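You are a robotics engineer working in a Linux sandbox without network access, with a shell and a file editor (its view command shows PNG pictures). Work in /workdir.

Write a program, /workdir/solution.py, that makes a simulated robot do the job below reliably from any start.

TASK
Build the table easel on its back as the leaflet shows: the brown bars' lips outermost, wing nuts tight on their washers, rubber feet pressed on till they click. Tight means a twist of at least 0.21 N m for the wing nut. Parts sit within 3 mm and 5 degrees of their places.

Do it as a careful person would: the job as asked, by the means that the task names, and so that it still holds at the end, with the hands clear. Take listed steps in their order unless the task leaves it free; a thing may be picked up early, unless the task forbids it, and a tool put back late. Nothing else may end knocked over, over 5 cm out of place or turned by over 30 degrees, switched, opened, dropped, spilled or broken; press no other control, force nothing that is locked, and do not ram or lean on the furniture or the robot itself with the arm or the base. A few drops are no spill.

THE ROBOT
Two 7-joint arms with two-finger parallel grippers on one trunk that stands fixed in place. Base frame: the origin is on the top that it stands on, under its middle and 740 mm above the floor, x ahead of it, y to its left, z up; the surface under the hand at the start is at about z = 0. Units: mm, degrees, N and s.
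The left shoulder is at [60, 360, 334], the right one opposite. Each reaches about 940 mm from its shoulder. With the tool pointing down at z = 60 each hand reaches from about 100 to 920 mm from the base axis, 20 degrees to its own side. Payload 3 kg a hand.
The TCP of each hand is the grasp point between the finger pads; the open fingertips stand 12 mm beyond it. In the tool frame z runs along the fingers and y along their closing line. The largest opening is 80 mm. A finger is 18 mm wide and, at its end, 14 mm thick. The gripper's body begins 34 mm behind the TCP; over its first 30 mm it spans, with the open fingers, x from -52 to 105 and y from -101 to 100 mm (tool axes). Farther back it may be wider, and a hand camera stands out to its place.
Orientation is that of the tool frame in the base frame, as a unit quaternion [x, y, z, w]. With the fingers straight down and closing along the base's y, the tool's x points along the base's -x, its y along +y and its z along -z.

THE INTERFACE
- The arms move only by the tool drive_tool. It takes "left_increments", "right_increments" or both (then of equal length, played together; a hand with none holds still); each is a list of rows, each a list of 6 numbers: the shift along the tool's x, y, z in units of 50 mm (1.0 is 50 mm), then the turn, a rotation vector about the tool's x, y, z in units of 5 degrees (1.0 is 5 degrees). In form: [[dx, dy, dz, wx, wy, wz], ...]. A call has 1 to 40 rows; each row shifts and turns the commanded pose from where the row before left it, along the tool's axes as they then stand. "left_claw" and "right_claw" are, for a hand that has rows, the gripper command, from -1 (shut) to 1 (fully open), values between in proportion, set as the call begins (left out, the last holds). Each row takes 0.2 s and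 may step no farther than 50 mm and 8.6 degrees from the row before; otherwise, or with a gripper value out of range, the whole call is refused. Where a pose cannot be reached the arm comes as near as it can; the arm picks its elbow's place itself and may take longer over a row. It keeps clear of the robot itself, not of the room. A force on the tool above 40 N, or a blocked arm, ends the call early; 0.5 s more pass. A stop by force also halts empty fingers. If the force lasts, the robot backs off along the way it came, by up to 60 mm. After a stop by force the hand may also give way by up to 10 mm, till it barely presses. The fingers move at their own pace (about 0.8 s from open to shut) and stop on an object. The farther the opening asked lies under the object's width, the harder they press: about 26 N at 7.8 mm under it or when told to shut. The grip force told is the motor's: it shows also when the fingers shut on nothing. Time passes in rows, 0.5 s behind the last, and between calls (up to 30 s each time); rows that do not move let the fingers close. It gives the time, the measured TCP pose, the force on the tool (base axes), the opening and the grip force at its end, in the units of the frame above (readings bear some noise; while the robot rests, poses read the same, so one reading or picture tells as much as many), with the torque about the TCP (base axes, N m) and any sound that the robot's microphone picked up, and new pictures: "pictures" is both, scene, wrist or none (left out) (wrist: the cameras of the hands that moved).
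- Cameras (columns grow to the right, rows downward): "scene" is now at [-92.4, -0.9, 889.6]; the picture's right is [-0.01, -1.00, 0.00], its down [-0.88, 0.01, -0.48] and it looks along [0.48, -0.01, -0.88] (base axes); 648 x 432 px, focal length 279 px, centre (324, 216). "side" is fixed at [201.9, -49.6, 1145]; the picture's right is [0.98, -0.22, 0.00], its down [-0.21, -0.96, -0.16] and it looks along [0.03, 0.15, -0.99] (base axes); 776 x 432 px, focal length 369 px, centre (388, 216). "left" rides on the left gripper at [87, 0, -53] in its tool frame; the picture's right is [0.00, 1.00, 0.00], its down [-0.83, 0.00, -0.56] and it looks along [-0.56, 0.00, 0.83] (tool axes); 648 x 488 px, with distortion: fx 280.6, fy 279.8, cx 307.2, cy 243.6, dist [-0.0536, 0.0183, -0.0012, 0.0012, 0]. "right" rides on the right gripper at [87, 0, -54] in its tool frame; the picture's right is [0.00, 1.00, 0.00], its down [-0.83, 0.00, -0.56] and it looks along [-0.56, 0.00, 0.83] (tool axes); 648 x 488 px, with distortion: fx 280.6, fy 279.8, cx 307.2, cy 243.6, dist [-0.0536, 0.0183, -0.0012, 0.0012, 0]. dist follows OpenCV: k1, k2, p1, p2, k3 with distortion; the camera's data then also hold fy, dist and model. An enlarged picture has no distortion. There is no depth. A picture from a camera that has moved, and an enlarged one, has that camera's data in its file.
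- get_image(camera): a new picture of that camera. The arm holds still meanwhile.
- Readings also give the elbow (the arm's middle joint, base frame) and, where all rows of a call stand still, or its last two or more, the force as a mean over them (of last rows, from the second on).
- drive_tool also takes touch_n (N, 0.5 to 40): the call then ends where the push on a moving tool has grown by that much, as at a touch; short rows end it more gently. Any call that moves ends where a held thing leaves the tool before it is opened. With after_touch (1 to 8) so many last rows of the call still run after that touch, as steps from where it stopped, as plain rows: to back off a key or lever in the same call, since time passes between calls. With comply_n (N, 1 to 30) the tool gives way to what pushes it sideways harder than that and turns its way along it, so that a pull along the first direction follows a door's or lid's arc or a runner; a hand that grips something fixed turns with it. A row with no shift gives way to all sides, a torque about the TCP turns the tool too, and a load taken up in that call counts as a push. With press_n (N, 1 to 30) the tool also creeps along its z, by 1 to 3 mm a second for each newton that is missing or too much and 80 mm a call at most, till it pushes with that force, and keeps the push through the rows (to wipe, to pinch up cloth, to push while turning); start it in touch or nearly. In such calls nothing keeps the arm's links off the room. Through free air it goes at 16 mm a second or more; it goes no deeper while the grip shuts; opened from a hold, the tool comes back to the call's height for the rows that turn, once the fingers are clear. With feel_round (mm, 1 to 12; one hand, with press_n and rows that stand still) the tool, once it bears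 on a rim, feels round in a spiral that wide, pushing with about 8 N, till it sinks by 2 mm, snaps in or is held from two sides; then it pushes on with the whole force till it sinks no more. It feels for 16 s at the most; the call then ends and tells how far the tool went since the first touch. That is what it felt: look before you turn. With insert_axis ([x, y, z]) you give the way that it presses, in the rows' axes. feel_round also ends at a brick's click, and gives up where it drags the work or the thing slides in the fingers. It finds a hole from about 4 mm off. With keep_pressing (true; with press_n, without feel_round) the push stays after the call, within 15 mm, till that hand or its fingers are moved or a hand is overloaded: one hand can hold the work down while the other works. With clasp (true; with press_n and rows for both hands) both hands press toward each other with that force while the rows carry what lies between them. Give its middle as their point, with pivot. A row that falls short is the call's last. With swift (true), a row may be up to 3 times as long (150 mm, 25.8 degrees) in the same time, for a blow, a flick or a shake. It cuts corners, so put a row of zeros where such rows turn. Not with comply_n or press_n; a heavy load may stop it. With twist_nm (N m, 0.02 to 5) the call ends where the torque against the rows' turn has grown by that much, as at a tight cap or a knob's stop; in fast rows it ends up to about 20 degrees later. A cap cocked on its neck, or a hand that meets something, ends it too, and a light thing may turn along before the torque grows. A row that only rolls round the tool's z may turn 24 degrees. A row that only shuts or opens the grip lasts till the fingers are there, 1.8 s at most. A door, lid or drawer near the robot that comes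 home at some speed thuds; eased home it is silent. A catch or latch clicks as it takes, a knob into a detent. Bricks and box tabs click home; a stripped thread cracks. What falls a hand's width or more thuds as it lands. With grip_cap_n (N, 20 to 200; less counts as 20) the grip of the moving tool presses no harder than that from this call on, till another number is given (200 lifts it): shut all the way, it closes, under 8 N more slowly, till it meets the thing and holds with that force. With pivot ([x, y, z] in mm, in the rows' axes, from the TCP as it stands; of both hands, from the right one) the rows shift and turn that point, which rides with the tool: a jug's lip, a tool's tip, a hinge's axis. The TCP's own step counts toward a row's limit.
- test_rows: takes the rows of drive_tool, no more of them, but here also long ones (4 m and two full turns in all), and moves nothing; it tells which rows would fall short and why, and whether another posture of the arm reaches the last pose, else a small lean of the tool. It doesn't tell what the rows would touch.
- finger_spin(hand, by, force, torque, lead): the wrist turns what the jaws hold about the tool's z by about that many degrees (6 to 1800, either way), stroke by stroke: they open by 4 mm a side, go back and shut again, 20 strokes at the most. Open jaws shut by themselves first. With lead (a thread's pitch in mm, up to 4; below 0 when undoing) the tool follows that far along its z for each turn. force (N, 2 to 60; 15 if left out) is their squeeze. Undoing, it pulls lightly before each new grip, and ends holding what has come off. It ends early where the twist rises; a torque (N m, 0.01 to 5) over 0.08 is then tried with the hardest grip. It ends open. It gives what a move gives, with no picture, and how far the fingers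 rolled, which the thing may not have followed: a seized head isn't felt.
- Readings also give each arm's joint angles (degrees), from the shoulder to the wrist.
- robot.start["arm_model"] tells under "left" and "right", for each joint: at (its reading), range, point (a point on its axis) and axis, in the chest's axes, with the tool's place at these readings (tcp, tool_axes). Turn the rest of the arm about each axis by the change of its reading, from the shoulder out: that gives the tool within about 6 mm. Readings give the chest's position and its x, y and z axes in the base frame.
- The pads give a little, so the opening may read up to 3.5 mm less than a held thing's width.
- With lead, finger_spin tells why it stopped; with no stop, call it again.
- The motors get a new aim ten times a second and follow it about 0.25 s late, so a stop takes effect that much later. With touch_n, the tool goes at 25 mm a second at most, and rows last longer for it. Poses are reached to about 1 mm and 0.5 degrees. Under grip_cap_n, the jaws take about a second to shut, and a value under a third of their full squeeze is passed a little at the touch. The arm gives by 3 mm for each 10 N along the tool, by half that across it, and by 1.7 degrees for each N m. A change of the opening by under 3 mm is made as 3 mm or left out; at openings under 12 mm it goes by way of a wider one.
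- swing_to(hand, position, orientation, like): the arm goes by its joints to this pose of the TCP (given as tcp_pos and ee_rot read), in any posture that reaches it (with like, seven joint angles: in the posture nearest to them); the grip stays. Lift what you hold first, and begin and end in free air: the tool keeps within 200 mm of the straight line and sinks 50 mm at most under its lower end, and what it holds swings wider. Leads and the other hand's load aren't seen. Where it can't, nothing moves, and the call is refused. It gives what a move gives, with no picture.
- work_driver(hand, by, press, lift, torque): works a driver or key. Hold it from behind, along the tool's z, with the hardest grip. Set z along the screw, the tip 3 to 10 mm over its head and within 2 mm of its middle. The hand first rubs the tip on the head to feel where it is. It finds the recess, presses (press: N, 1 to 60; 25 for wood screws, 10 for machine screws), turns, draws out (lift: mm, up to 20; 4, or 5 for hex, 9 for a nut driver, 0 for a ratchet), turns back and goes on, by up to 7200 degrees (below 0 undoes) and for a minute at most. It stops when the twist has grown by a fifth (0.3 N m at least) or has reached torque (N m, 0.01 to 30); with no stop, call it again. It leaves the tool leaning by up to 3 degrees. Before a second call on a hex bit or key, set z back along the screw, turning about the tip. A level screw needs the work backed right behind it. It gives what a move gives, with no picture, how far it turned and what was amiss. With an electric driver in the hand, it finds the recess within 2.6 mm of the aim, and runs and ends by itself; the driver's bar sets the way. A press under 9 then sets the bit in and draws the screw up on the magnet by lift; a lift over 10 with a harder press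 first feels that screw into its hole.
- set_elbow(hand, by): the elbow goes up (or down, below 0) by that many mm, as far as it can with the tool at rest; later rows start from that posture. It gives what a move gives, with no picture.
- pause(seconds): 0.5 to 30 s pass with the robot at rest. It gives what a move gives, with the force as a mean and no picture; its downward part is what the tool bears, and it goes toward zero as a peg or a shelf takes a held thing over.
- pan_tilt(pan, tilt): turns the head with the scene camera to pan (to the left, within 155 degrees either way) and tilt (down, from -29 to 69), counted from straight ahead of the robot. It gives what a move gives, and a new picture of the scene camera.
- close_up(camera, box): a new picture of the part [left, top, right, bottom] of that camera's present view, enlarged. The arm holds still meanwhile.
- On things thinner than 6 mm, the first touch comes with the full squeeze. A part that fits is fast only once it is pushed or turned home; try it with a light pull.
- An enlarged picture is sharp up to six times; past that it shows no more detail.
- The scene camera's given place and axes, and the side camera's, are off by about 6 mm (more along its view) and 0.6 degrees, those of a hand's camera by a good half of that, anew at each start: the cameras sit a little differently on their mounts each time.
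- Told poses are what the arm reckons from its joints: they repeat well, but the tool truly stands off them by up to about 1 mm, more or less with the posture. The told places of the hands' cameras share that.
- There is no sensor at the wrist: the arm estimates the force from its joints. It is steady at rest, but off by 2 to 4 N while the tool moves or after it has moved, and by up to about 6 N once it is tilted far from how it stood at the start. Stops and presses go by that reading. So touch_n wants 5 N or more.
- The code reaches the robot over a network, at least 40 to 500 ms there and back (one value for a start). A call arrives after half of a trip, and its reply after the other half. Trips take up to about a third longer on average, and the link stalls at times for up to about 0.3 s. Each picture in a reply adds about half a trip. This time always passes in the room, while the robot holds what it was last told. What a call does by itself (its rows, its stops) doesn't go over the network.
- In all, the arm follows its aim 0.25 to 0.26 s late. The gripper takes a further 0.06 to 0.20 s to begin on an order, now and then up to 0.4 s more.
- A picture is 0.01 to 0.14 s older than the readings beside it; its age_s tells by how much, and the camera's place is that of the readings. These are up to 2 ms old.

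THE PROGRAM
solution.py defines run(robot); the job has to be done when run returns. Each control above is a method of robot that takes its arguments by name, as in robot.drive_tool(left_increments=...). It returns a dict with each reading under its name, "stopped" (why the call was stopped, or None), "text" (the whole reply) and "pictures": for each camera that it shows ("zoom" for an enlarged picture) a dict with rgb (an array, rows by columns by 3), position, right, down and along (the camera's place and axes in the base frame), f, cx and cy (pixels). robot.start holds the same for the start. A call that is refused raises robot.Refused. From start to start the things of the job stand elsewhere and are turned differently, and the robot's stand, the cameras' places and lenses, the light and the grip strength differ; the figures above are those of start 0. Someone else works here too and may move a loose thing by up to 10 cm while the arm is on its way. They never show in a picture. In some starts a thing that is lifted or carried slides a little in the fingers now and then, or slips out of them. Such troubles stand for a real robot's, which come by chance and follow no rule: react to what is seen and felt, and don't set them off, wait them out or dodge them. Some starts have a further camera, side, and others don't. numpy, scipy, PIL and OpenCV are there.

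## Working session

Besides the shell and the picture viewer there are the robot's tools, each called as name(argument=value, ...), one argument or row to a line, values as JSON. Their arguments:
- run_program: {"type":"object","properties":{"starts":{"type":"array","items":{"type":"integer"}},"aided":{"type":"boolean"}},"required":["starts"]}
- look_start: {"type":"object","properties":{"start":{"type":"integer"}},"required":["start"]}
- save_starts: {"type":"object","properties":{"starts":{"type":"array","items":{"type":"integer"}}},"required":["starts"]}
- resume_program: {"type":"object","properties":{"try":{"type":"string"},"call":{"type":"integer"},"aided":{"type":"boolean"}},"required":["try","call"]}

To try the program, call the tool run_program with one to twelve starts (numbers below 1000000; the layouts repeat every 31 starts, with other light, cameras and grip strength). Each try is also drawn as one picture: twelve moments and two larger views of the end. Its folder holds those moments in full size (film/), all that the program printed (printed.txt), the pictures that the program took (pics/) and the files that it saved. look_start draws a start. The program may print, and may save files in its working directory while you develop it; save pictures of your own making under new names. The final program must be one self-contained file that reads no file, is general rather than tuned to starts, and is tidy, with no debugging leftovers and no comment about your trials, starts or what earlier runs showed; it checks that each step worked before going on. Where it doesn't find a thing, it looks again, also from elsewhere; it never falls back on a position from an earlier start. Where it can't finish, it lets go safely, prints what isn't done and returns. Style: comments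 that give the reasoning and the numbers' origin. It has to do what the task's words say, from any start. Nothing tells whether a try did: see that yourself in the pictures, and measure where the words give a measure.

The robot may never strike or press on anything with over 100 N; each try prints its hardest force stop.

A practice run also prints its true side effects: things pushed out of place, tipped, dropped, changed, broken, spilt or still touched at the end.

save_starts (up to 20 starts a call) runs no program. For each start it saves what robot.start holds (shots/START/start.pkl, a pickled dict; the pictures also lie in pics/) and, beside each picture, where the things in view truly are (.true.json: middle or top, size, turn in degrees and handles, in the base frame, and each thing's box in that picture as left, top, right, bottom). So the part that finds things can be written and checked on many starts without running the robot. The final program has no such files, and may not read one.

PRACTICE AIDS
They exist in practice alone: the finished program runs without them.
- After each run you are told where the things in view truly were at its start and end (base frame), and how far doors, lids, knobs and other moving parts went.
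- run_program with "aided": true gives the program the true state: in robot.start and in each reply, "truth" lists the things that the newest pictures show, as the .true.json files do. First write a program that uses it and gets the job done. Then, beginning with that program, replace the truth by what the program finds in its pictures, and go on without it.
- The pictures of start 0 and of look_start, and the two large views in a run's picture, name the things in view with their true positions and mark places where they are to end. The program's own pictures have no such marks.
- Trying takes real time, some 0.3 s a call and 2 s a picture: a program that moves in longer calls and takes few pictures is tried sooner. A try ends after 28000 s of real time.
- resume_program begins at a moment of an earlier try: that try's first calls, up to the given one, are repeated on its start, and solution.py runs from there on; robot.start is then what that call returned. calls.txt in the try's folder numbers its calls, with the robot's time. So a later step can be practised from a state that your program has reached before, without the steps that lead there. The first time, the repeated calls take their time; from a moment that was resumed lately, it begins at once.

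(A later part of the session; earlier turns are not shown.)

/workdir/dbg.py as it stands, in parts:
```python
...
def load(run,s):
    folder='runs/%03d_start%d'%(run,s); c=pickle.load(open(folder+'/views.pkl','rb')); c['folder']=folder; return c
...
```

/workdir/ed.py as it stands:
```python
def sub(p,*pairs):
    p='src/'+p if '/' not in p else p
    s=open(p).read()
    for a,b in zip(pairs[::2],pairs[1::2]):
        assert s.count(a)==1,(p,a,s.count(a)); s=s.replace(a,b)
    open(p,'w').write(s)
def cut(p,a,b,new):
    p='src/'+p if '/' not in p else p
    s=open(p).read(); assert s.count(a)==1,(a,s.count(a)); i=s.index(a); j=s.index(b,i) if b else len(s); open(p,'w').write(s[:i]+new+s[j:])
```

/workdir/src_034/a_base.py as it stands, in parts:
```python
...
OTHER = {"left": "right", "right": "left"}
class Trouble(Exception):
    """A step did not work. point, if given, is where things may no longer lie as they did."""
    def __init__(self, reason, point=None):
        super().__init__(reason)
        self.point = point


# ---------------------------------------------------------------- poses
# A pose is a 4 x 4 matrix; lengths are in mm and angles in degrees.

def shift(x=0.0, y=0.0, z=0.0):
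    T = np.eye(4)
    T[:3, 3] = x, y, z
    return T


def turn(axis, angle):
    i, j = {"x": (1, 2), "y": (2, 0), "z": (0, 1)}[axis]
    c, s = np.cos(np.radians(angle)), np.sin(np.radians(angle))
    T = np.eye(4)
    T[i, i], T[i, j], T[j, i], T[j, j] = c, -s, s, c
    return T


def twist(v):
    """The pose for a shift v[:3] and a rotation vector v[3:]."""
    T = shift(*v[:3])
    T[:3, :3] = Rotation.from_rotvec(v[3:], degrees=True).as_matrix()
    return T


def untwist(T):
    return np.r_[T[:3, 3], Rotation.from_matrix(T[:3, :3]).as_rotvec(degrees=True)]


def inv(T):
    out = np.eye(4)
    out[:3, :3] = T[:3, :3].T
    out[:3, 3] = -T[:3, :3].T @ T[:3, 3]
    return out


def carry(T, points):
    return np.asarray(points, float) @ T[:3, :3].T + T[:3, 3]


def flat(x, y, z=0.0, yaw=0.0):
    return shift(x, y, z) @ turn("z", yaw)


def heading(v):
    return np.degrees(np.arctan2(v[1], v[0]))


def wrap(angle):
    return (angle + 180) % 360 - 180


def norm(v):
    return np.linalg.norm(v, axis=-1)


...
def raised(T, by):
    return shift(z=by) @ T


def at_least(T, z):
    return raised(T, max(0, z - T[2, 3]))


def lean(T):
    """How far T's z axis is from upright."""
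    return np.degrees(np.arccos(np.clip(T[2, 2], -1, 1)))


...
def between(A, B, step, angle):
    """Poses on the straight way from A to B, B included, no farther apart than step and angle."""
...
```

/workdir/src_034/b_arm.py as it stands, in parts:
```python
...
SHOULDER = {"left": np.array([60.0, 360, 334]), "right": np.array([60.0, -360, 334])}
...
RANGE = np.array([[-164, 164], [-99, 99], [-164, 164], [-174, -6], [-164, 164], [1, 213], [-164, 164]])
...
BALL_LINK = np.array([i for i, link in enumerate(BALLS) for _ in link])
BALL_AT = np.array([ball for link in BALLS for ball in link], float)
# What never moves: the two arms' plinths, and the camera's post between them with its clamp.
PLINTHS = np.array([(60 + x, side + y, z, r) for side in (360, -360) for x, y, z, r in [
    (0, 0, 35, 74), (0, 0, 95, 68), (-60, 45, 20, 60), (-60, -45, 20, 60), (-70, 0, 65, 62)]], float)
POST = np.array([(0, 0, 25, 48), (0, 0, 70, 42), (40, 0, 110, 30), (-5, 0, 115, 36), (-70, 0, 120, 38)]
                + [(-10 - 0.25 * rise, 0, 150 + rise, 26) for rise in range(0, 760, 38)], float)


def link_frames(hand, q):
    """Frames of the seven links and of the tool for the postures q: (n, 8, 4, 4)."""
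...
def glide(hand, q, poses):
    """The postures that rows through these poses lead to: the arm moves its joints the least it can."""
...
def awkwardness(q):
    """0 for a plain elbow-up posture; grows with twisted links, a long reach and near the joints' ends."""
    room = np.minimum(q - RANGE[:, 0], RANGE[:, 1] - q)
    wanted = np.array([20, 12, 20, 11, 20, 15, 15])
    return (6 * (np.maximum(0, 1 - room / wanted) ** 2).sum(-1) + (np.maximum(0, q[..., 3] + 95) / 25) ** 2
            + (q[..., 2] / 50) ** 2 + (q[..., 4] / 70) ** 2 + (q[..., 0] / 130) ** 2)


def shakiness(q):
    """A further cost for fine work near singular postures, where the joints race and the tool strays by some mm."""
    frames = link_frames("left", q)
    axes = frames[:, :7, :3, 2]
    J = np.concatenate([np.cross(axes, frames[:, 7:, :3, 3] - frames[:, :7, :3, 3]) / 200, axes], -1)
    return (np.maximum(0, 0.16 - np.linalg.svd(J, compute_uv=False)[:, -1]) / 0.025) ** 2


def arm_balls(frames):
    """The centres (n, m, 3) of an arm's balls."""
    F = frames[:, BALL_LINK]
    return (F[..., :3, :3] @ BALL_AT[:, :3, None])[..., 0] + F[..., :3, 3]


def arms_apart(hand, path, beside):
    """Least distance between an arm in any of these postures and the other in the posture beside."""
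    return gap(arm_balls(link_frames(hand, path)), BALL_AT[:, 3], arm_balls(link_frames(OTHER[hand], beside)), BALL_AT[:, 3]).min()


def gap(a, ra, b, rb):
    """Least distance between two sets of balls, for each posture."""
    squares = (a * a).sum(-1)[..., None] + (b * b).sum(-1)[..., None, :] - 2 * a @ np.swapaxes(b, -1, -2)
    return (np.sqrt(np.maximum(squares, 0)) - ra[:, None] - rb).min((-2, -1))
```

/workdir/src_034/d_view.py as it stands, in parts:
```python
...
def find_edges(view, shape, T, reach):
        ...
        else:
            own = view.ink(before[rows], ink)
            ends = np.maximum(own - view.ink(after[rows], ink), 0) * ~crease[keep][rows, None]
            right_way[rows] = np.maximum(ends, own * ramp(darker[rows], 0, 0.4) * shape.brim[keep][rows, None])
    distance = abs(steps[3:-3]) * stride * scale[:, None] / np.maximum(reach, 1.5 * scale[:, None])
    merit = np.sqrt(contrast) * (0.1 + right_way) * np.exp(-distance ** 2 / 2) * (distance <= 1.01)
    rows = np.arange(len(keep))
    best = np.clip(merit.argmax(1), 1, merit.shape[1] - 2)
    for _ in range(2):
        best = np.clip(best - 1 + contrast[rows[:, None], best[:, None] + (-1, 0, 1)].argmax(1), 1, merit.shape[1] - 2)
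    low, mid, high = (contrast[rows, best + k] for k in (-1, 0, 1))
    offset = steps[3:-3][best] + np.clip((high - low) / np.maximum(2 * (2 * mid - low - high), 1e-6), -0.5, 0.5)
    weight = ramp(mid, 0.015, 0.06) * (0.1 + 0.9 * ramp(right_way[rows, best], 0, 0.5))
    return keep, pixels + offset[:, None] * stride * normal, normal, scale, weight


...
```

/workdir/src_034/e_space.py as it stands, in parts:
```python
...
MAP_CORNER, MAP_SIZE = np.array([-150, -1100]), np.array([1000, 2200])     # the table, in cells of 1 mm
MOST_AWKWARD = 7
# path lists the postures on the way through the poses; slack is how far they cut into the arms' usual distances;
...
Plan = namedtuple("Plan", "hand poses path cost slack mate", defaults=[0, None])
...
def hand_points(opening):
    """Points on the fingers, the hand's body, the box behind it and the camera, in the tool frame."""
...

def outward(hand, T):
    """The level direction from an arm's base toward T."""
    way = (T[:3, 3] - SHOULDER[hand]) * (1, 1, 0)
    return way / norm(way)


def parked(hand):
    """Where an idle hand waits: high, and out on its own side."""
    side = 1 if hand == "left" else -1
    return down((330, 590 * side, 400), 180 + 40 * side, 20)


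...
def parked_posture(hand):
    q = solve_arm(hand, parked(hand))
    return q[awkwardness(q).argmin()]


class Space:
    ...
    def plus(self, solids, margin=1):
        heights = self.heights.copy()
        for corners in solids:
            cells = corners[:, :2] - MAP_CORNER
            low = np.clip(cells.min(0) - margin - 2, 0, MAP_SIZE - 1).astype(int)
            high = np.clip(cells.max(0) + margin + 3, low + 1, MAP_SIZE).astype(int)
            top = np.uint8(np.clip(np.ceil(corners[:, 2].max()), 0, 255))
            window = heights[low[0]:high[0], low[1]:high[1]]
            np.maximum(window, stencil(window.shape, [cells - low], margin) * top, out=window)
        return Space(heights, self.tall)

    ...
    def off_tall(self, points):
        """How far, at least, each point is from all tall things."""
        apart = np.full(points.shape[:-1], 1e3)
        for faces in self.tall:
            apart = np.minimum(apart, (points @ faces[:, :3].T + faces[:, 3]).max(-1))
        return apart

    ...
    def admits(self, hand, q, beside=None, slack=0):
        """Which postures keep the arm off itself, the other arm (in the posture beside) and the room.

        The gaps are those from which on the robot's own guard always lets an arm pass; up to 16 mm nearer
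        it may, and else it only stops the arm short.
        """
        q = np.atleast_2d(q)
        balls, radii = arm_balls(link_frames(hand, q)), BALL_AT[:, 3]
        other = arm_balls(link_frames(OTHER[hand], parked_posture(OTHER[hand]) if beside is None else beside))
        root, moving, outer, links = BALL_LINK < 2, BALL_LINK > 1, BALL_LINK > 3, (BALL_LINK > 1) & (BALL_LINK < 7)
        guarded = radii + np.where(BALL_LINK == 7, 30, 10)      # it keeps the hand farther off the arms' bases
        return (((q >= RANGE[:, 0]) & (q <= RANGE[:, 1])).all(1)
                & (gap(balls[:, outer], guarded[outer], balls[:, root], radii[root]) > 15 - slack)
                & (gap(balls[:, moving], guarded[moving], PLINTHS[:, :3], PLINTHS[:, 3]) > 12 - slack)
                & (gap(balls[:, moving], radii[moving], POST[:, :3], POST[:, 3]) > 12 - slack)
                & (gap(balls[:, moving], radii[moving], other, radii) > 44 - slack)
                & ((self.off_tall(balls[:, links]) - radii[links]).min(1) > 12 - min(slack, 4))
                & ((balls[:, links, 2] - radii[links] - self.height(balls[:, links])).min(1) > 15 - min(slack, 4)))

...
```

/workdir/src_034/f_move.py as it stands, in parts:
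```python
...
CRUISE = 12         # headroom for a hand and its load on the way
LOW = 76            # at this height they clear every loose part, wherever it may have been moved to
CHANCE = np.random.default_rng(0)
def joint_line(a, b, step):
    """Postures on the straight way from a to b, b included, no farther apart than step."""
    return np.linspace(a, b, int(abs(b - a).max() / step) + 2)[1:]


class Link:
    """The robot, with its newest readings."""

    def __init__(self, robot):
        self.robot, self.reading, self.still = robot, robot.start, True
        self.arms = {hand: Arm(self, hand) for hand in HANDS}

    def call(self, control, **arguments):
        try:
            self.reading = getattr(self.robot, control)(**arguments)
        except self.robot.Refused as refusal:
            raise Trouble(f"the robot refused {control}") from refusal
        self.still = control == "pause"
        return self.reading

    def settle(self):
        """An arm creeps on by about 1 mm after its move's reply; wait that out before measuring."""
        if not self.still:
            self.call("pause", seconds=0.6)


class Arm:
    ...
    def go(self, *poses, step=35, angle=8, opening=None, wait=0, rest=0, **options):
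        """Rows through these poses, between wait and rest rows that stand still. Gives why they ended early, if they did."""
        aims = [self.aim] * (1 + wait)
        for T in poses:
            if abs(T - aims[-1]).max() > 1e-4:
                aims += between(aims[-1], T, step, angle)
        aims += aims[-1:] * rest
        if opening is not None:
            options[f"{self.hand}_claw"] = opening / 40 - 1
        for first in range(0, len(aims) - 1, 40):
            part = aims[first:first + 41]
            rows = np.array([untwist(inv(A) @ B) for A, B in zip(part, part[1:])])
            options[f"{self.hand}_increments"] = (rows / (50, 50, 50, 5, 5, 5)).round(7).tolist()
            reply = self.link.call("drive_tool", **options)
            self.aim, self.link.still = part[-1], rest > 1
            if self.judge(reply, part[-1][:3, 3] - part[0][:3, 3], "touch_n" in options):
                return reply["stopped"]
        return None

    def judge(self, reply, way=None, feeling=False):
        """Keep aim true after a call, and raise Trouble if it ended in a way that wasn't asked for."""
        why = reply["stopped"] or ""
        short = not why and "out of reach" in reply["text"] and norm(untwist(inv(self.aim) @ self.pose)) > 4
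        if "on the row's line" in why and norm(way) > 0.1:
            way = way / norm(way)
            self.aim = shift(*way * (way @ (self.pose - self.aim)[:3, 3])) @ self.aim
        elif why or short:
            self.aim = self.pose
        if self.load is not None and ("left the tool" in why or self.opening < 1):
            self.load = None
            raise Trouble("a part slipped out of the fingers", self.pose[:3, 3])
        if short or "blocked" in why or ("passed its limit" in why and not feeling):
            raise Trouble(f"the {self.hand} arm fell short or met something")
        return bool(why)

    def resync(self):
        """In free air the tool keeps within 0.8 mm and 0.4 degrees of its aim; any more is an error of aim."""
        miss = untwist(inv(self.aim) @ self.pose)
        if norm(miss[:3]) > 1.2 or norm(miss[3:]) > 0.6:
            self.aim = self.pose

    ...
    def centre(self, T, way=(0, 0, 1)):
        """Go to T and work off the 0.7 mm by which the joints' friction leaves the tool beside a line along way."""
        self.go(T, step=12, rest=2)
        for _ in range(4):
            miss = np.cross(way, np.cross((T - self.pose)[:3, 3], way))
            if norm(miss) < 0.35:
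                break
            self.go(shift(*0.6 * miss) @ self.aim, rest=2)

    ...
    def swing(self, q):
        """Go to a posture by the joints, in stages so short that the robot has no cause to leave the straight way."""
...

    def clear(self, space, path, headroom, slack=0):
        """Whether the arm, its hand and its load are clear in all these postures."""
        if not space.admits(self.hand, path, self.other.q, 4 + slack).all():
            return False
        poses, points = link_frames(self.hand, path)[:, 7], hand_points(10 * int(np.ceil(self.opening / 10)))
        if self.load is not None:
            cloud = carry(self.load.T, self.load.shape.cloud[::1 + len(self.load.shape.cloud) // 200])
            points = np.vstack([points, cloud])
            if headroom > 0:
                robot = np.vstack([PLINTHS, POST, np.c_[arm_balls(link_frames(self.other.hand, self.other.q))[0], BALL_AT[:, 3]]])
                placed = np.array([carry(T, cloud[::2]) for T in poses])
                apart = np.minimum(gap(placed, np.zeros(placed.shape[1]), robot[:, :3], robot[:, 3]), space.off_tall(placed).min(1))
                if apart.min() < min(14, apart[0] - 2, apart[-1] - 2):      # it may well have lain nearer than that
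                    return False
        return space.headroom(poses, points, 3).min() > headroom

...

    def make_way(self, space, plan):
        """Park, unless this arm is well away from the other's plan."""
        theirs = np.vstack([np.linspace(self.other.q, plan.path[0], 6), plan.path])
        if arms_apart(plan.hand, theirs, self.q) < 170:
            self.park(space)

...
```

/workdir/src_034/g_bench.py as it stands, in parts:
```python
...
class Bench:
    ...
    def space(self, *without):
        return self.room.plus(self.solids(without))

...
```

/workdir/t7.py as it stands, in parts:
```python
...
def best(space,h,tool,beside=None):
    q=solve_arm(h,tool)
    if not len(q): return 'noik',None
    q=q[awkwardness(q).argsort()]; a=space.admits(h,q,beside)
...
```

```bash
cd /workdir; cat dry.py; cat ed.py; grep -n "PLINTHS" src/*.py
```

```text
import dbg,sys,lay,traceback
from dbg import *
EV=[]
def nt(*a,level=1):
    if a[0] in('fetch','move','TROUBLE'): EV.append(a)
dbg.note=nt
class Fake:
    class Refused(Exception): pass
    def __init__(s):
        s.q={h:parked_posture(h) for h in HANDS}; s.o={h:80. for h in HANDS}; s.start=s.reply(); s.start['pictures']={h:None for h in HANDS}; s.n=dict(rows=0,swing=0)
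    def reply(s,text=''):
        r=dict(stopped=None,text=text)
        for h in HANDS:
            T=link_frames(h,s.q[h])[0,7]; r.update({h+'_tcp_pos':T[:3,3],h+'_ee_rot':Rotation.from_matrix(T[:3,:3]).as_quat(),h+'_joint angles':(s.q[h]-ZERO[h])*SIGN[h],h+'_opening':s.o[h]})
        return r
    def pause(s,**k): return s.reply()
    def drive_tool(s,**k):
        h='left' if 'left_increments' in k else 'right'; T=link_frames(h,s.q[h])[0,7]; P=[]
        for r in k[h+'_increments']: T=T@twist(np.array(r)*(50,50,50,5,5,5)); P.append(T)
        p=glide(h,s.q[h],P+[T,T]); s.n['rows']+=len(P)
        if h+'_claw' in k: s.o[h]=max((k[h+'_claw']+1)*40,15)
        if ((p[-1]<RANGE[:,0])|(p[-1]>RANGE[:,1])).any():
            EV.append(('TROUBLE','limit %s %s'%(s.q[h].round(),p[-2].round()))); q=s.q[h]
            for B in P:
                Q=solve_arm(h,B)
                if not len(Q) or abs(Q-q).max(1).min()>40: s.q[h]=q; return s.reply('out of reach')
                q=Q[abs(Q-q).max(1).argmin()]
            p=[q]
        s.q[h]=p[-1]; return s.reply()
    def swing_to(s,hand,like,**k): s.q[hand]=np.array(like)*SIGN[hand]+ZERO[hand]; s.n['swing']+=1; return s.reply()
Bench.locate=lambda *a: None
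Bench.measure=lambda *a: None
Arm.look=lambda *a: None
Arm.measure_load=lambda s,*a: (s.load.T,1.0)
Bench.search=lambda *a: None
def close_on(self,arm,tool,*a): arm.go(tool); arm.grip(0)
Handler.close_on=close_on
def simple(self,job,way):
    arm=job.arms[way.plan.hand]
    if isinstance(self,Tighten):
        h=job.hold(job.frame,way.holder); plan=next(iter(self.strokes(job.site(),arm.hand,h.q)),None)
        if not plan: raise Trouble('no room to turn')
        arm.travel(job.bench.space(),plan); arm.go(*plan.poses[1:]); h.let_go(); h.rise(56); EV.append(('fetch','T',arm.hand,0,'%.1f %.1f'%(plan.cost,way.holder.cost))); return
    arm.travel(job.bench.space(),way.plan)
    if way.holder: arm.anchored=True; h=job.hold(job.frame,way.holder)
    arm.go(*way.plan.poses[1:]); arm.let_go(); arm.rise(55)
    if way.holder: h.let_go(); h.rise(56)
for c in (Lay,Thread,Tighten,Press): c.carry_out=simple
def surveyed(i):
    for f in sorted(glob.glob('runs/*/views.pkl'),reverse=True):
        if int(f.split('start')[1].split('/')[0])%31==i and int(f[5:8])>=28:
            e=pickle.load(open(f,'rb'))['extra']
            if e:
                H=e['heights']; old=int(f[5:8])<34
                if old: H=H*(1-footprint(ROBOT_FEET,12)); e['tall'][0]=e['tall'][0]+(0,0,0,15)
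                return [Part(k,SHAPES[k],T,sc) for k,T,sc in e['parts']],Space(H.repeat(4,0).repeat(4,1),e['tall']).plus(ROBOT_FEET),e['table'].repeat(4,0).repeat(4,1)
def setup(i):
    r=Fake(); job=Job(r); s=surveyed(i)
    job.bench.parts,job.bench.room,job.bench.table=s or (*scene(i),np.ones(MAP_SIZE,np.uint8)); job.bench.survey=lambda: None
    return r,job
def scene(i):
    tr=lay.truth(i); parts=[]; tall=[np.array([(-1,0,0,710.)])]
    for t in tr:
        k=t['name'].split()[-1]; c=np.array(t['centre']); yaw=t['yaw']
        if k=='leaflet': tall.append(ConvexHull(carry(flat(*c[:2],0,yaw+90 if np.cos(np.radians(yaw+90))>0 else yaw-90)@shift(-96.5),TENT)).equations)
        if k not in KIND: continue
        r=np.eye(4)
        if k=='nut' and t['tilt']>30: r=RESTS[k][1 if t['tilt']>80 else 2]
        if k=='foot' and t['tilt']>30: r=RESTS[k][1]
        if k=='leg': yaw-=0
        z={'washer':17,'board':0}.get(k,9 if k in('nut','foot') and c[2]>15 else 0)
        parts.append(Part(k,SHAPES[k],flat(*c[:2],z,yaw+180*(k=='ledge'))@SHAPES[k].resting(r)))
    W=[p for p in parts if p.kind=='washer']; parts=[p for p in parts if p.kind!='board']
    if len(W)<4: W=[Part('washer',SHAPES['washer'],flat(242,y,17,90)) for y in(-92,-144,-196,-248)]; parts=[p for p in parts if p.kind!='washer']+W; EV.append(('madeup',))
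    m=np.mean([w.T[:3,3] for w in W],0); parts.append(Part('board',SHAPES['board'],flat(*m[:2],0,heading(W[0].T[:,0])+180)@shift(0,48)))
    for k,n in(('nut',4),('foot',2)):
        for j in range(n-sum(p.kind==k for p in parts)): parts.append(Part(k,SHAPES[k],flat(420+40*j,m[1]-200-50*(k=='nut'),0))); EV.append(('madeup',))
    if len(tall)==1: tall.append(ConvexHull(carry(flat(485,max([m[1]+250]+[p.middle[1]+270 for p in parts if p.middle[0]>440 and p.kind in('nut','bar','foot','ledge') and p.middle[1]<m[1]+250])),TENT)).equations)
    my=[p for p in parts if p.kind=='mast'][0].middle[1]
    room=Space(None,tall).plus([np.array(block(215,320,my+45,my+200,0,22))]+[lathe([(75,0),(75,60)],shift(45,y)) for y in(360,-360)])
    return parts,room
if __name__=='__main__':
  for i in map(int,sys.argv[1:]):
    EV.clear(); t0=time.time(); r,job=setup(i)
    try: tr=job.build(); job.stand_back()
    except Exception: tr=' '.join(traceback.format_exc().splitlines()[-3:])
    print(i,'done',job.done,tr,'cpu %.0f'%(time.time()-t0),r.n,' '.join({'fetch':lambda a:a[2][0]+('' if max(map(float,a[4].replace("costs","").split()[-2:]))<4 else "!"),'move':lambda a:'[%s %s %d,%d,%d%s]'%(a[1],a[2][0],*a[3][:2],a[4],' '+a[5] if len(a)>5 and a[5] else ''),'TROUBLE':lambda a:'<%s>'%a[1],'madeup':lambda a:'?'}[a[0]](a) for a in EV),flush=True)
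def sub(p,*pairs):
    p='src/'+p if '/' not in p else p
    s=open(p).read()
    for a,b in zip(pairs[::2],pairs[1::2]):
        assert s.count(a)==1,(p,a,s.count(a)); s=s.replace(a,b)
    open(p,'w').write(s)
def cut(p,a,b,new):
    p='src/'+p if '/' not in p else p
    s=open(p).read(); assert s.count(a)==1,(a,s.count(a)); i=s.index(a); j=s.index(b,i) if b else len(s); open(p,'w').write(s[:i]+new+s[j:])
src/b_arm.py:29:PLINTHS = np.array([(60 + x, side + y, z, r) for side in (360, -360) for x, y, z, r in [
src/e_space.py:103:                & (gap(balls[:, moving], guarded[moving], PLINTHS[:, :3], PLINTHS[:, 3]) > 12 - slack)
src/f_move.py:180:                robot = np.vstack([PLINTHS, POST, np.c_[arm_balls(link_frames(self.other.hand, self.other.q))[0], BALL_AT[:, 3]]])
src/g_bench.py:12:ROBOT_FEET = [lathe([(r + 2, 0), (r + 2, z + r)], shift(x, y)) for x, y, z, r in np.vstack([PLINTHS, POST[:2]])]
```

```bash
cd /workdir; python - <<'E'
from ed import *
sub('a_base.py','''        self.point = point

''','''        self.point = point


class Stuck(Trouble):
    """An arm did not get to where it was sent."""

''')
cut('b_arm.py','# What never moves:','POST = ','''# What never moves: the two arms' plinths, and the camera's post between them with its clamp.
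# To the touch, and to test_rows, a plinth is a drum that is wider than it looks.
DRUM_RADIUS, DRUM_TOP = 100, 160
PLINTHS = np.array([(60 + x, side + y, z, r) for side in (360, -360) for x, y, z, r in [
    (0, 0, 35, 74), (-60, 45, 20, 60), (-60, -45, 20, 60), (-70, 0, 65, 62)]], float)
''')
sub('b_arm.py','''def arms_apart(''','''def off_drums(points):
    beside = np.hypot(points[..., 0] - 60, abs(points[..., 1]) - 360) - DRUM_RADIUS
    return np.where(points[..., 2] > DRUM_TOP, np.hypot(np.maximum(beside, 0), points[..., 2] - DRUM_TOP), beside)


def arms_apart(''')
sub('e_space.py','MOST_AWKWARD = 7','MOST_AWKWARD = 5.5',
'np.ceil(corners[:, 2].max()), 0, 255','np.ceil(corners[:, 2].max() - 0.01), 0, 255',
'''from all tall things."""
        apart = np.full(points.shape[:-1], 1e3)''','''from all tall things. The drums' places are sure, so they need 6 mm less room."""
        apart = off_drums(points) + 6''',
'''def outward(hand, T):
    """The level direction from an arm's base toward T."""
    way = (T[:3, 3] - SHOULDER[hand]) * (1, 1, 0)
    return way / norm(way)
''','''def outward(T):
    """The level direction from the nearer plinth toward T."""
    way = (T[:3, 3] - SHOULDER["left" if T[1, 3] > 0 else "right"]) * (1, 1, 0)
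    return way / norm(way)
''')
cut('e_space.py','''        The gaps are those from''','''                & ((self.off_tall(balls''','''        The gaps are those from which on the robot's own guard lets an arm pass; a little nearer it still may.
        """
        q = np.atleast_2d(q)
        balls, radii = arm_balls(link_frames(hand, q)), BALL_AT[:, 3]
        other = arm_balls(link_frames(OTHER[hand], parked_posture(OTHER[hand]) if beside is None else beside))
        root, moving, outer, links = BALL_LINK < 2, BALL_LINK > 1, BALL_LINK > 3, (BALL_LINK > 1) & (BALL_LINK < 7)
        return (((q >= RANGE[:, 0]) & (q <= RANGE[:, 1])).all(1)
                & (gap(balls[:, outer], radii[outer], balls[:, root], radii[root]) > 24 - slack)
                & ((off_drums(balls[:, moving]) - radii[moving]).min(1) > 10 - slack)
                & (gap(balls[:, moving], radii[moving], POST[:, :3], POST[:, 3]) > 12 - slack)
                & (gap(balls[:, moving], radii[moving], other, radii) > 44 - slack)
''')
cut('f_move.py','class Link:','class Link:','''def rows_through(aims):
    """The rows, in drive_tool's units, that lead from each of these poses to the next."""
    return (np.array([untwist(inv(A) @ B) for A, B in zip(aims, aims[1:])]) / (50, 50, 50, 5, 5, 5)).round(7).tolist()


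class Router:
    """Finds ways for a hand and its load, while the other arm stands still in the posture beside."""

    def __init__(self, space, hand, opening, load, beside):
        self.space, self.hand, self.load, self.beside = space, hand, load, beside
        self.cloud = np.zeros((0, 3)) if load is None else carry(load.T, load.shape.cloud[::1 + len(load.shape.cloud) // 200])
        self.points = np.vstack([hand_points(5 * int(np.ceil(opening / 5))), self.cloud])
        self.robot = np.vstack([POST, np.c_[arm_balls(link_frames(OTHER[hand], beside))[0], BALL_AT[:, 3]]])

    def admits(self, path, slack=0):
        return self.space.admits(self.hand, path, self.beside, 4 + slack).all()

    def clear(self, path, headroom=CRUISE):
        """Whether the arm, its hand and its load are clear in all these postures."""
        if not self.admits(path):
            return False
        poses = link_frames(self.hand, path)[:, 7]
        if self.load is not None:
            placed = np.array([carry(T, self.cloud[::2]) for T in poses])
            apart = np.minimum(gap(placed, np.zeros(placed.shape[1]), self.robot[:, :3], self.robot[:, 3]), self.space.off_tall(placed).min(1))
            if apart.min() < min(14, apart[0] - 2, apart[-1] - 2):      # it may well have lain nearer than that
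                return False
            if self.load.kind == "frame" and max(lean(T @ self.load.T) for T in poses) > 20:     # parts lie loose on it
                return False
        return self.space.headroom(poses, self.points, 3).min() > headroom

    def can_follow(self, q, plan):
        path = glide(self.hand, q, plan.poses[1:])
        return (self.admits(path, plan.slack - 4) and (awkwardness(path) + shakiness(path)).max() < plan.cost + 1
                and (plan.mate is None or arms_apart(OTHER[self.hand], plan.mate, path[-1]) > 50))

    @staticmethod
    def ways(start, goal, count):
        """Poses between start and goal: straight, then by detours drawn at random; the hand turns either way round."""
        least = wrap(heading(goal[:, 1]) - heading(start[:, 1]))
        tilt = untwist(inv(start) @ turn("z", -least) @ goal) * (0, 0, 0, 1, 1, 1)
        for index in range(count):
            spin = least - 360 * np.sign(least) * (index % 2 and abs(least) > 30)
            via, shares = (start + goal)[:3, 3] / 2, [0.5]
            if index > 1:
                via = CHANCE.uniform(220, 380), CHANCE.normal(via[1], 60 + abs(goal - start)[1, 3] / 4), via[2]
                shares = np.linspace(*np.sort(CHANCE.uniform(-0.4, 1.4, 2)).clip(0, 1), 3)
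            yield [flat(*via, share * spin) @ shift(*-start[:3, 3]) @ start @ twist(share * tilt) for share in shares]

    def by_rows(self, q, start, plan, levels):
        """The ways up, across at one of these levels and down to the plan's first pose, for rows from the posture q."""
        goal = plan.poses[0]
        for level in levels:
            up = glide(self.hand, q, [at_least(start, level)])
            for way in self.ways(start, goal, 4 if self.load is None else 24) if self.admits(up, 6) else ():
                across = [at_least(T, level) for T in (*way, goal)]
                over = glide(self.hand, up[-1], across)
                if awkwardness(over).max() < max(plan.cost, awkwardness(q)) + 3 and self.clear(over):
                    last = glide(self.hand, over[-1], [goal])
                    if self.admits(last, plan.slack) and self.can_follow(last[-1], plan):
                        yield [at_least(start, level), *across, goal]

    def aloft(self, q, T):
        """Poses from T out into free air, where swings begin and end, and the posture there.

        The robot's own planner wants more room from its body than rows need.
        """
        for slack, out, level in itertools.product((-28, 0), (0, 50, 100), (LOW + 24, LOW)):
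            poses = [at_least(T, LOW), shift(*out * outward(T)) @ at_least(T, level)]
            path = glide(self.hand, q, poses)
            if self.admits(path, 6) and self.admits(path[-1], slack) and self.clear(path[-1:], CRUISE - 4):
                return poses, path[-1]
        return [T], q

    def by_joints(self, start, goal, direct, ceiling):
        """Postures that lead from start to goal with the tool under ceiling, up to two of them drawn at random; or None."""
        def link(a, b):
            path = joint_line(a, b, 3)
            heights = link_frames(self.hand, path)[:, 7, 2, 3]
            return LOW - 10 < heights.min() and heights.max() < ceiling and (len(path) < 3 or self.clear(path[1:-1], CRUISE - 4))

        ceiling = max(ceiling, link_frames(self.hand, [start, goal])[:, 7, 2, 3].max() + 30)
        if direct and link(start, goal):
            return [goal]
        from_start, to_goal = [], []
        for spread in np.linspace(10, 45, 400):
            via = start + CHANCE.random() * (goal - start) + CHANCE.normal(0, spread, 7)
            T = link_frames(self.hand, via)[0, 7]
            via = glide(self.hand, via, [raised(T, np.clip(T[2, 3], LOW + 24, ceiling - 50) - T[2, 3])])[-1]
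            if awkwardness(via) > 12 or not self.clear(via[None]):
                continue
            leaves, arrives = link(start, via), link(via, goal)
            if leaves and arrives:
                return [via, goal]
            for first, second in [(via, end) for end in to_goal[-6:] if leaves] + [(end, via) for end in from_start[-6:] if arrives]:
                if link(first, second):
                    return [first, second, goal]
            if leaves:
                from_start.append(via)
            if arrives:
                to_goal.append(via)
        return None


''')
sub('f_move.py','''            rows = np.array([untwist(inv(A) @ B) for A, B in zip(part, part[1:])])
            options[f"{self.hand}_increments"] = (rows / (50, 50, 50, 5, 5, 5)).round(7).tolist()
''','''            options[f"{self.hand}_increments"] = rows_through(part)
''','''    def judge(self''','''    def passes(self, *poses):
        """Whether the robot's own guard and its joints' ends would let rows through these poses pass."""
        aims = [self.aim]
        for T in poses:
            aims += between(aims[-1], T, 150, 45)
        with suppress(self.link.robot.Refused):     # only a very long way is refused, and it will tell by itself
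            return "fall short" not in self.link.robot.test_rows(**{f"{self.hand}_increments": rows_through(aims)})["text"]
        return True

    def judge(self''','raise Trouble(f"the {self.hand} arm fell short','raise Stuck(f"the {self.hand} arm fell short','''        for _ in range(4):
            miss = np.cross''','''        for _ in range(2):
            miss = np.cross''','''            try:
                reply = self.link.call(
                    "swing_to"''','''            try:
                reply = self.link.call(
                    "swing_to"''')
cut('f_move.py','    def clear(self, space, path, headroom, slack=0):','    def make_way(','''    def router(self, space):
        return Router(space, self.hand, self.opening, self.load, self.other.q)

    def travel(self, space, plan):
        """Bring the tool to the plan's first pose, in a posture from which the rest of it can follow."""
        if not self.other.anchored:
            self.other.make_way(space, plan)
        remedies = [self.ease, self.park] if self.other.anchored else [self.other.park, self.ease, self.park]
        while not self.try_travel(space, plan):
            if not remedies:
                raise Stuck(f"the {self.hand} arm found no way")
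            remedies.pop(0)(space)

    def ease(self, space):
        """Get out of a cramped or stretched posture, by the one of some random steps that does so best."""
        router, steps = self.router(space), []
        headroom = min(CRUISE, space.headroom(self.aim, router.points, -9)[0] - 1)
        for step in CHANCE.normal(0, 50, (30, 3)):
            T = at_least(shift(*step) @ self.aim, max(self.aim[2, 3], LOW))
            path = glide(self.hand, self.q, [T])
            if router.clear(path[-1:]) and space.headroom(between(self.aim, T, 8, 8), router.points, 0).min() > headroom:
                steps.append((awkwardness(path[-1]) + 2 * (not router.admits(path[-1], -28)), len(steps), T))
        T = next((T for *_, T in sorted(steps)[:8] if self.passes(T)), None)
        if T is not None:
            with suppress(Stuck):       # as far as it gets will do
                self.go(T, step=15)

    def try_travel(self, space, plan):
        """What a hand carries may slip, so a load goes as low as it can."""
        low, high = (LOW, 105, 160), (240, 330, 400)
        with suppress(Stuck):
            return any(self.by_rows(space, plan, levels) or self.by_joints(space, plan, ceiling)
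                       for levels, ceiling in ([(low + high, 1000)] if self.load is None else [(low, 200), (high, 1000)]))
        return False

    def by_rows(self, space, plan, levels):
        router = self.router(space)
        for poses in itertools.islice(router.by_rows(self.q, self.aim, plan, levels), 3):
            if self.passes(*poses):
                self.go(*poses)
                self.resync()
                # Rows leave the elbow to the robot; where it matters, a swing then puts it just where it is wanted.
                return plan.mate is None or router.can_follow(self.q, plan)
        return False

    def by_joints(self, space, plan, ceiling):
        router = self.router(space)
        out, (back, goal) = router.aloft(self.q, self.aim)[0], router.aloft(plan.path[0], plan.poses[0])
        if self.passes(*out):
            self.go(*out)
        for direct in (True, False, False):     # the robot's own planner turns down about one way in fifty
            postures = router.by_joints(self.q, goal, direct, ceiling)
            if postures is None:
                break
            if all(self.swing(q) for q in postures):
                self.go(back[0], plan.poses[0])
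                return True
        return False

    def park(self, space):
        """Tells whether the arm got to where it waits."""
        plan = Plan(self.hand, [parked(self.hand)], parked_posture(self.hand)[None], 0.5)
        if norm((self.aim - plan.poses[0])[:3, 3]) < 5 or self.try_travel(space, plan):
            return True
        self.ease(space)
        return self.try_travel(space, plan)

''')
E
grep -n "outward" src/*.py
```

```text
src/d_view.py:143:    outward = np.where(level[:, None], shape.face_b[keep], shape.face_a[keep] + shape.face_b[keep])
src/d_view.py:144:    outward = view.project(points + 0.1 * outward @ T[:3, :3].T) - pixels
src/d_view.py:145:    normal *= np.sign((normal * outward).sum(1) + 1e-12)[:, None]
src/e_space.py:32:def outward(T):
src/f_move.py:83:            poses = [at_least(T, LOW), shift(*out * outward(T)) @ at_least(T, level)]
src/h_grasp.py:158:            outside = shift(*70 * outward(hand, tool)) @ raised(tool, 100)
src/i_steps.py:244:        """Plans for a half turn clockwise and the way back above the wings, from the middle of the wrist's range outward."""
src/j_job.py:72:        """Free poses for the easel, from the middle of the strip that both arms reach outward."""
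```

```bash
cd /workdir && ls && wc -l src/*
```

```text
build.py
d0.txt
d1.txt
dbg.py
dry.py
ed.py
ex
fix0.pkl
fix_r0.pkl
fixes023.pkl
lay.py
lg
log.txt
mont.py
mp.py
p0.prof
pics
probes.pkl
runs
seat023.pkl
sh.py
shots
show.py
sol029.py
solution.py
sp
src
src_034
src_0700
st.pkl
start0
stops.pkl
t.py
t10.py
t11.py
t12.py
t13.py
t14.py
t15.py
t16.py
t17.py
t18.py
t19.py
t2.py
t20.py
t21.py
t22.py
t23.py
t24.py
t25.py
t26.py
t27.py
t28.py
t29.py
t3.py
t30.py
t31.py
t4.py
t5.py
t6.py
t7.py
t8.py
t9.py
t_bundle.py
   116 src/a_base.py
   148 src/b_arm.py
   128 src/c_shapes.py
   368 src/d_view.py
   134 src/e_space.py
   383 src/f_move.py
   243 src/g_bench.py
   318 src/h_grasp.py
   415 src/i_steps.py
   230 src/j_job.py
  2483 total
```

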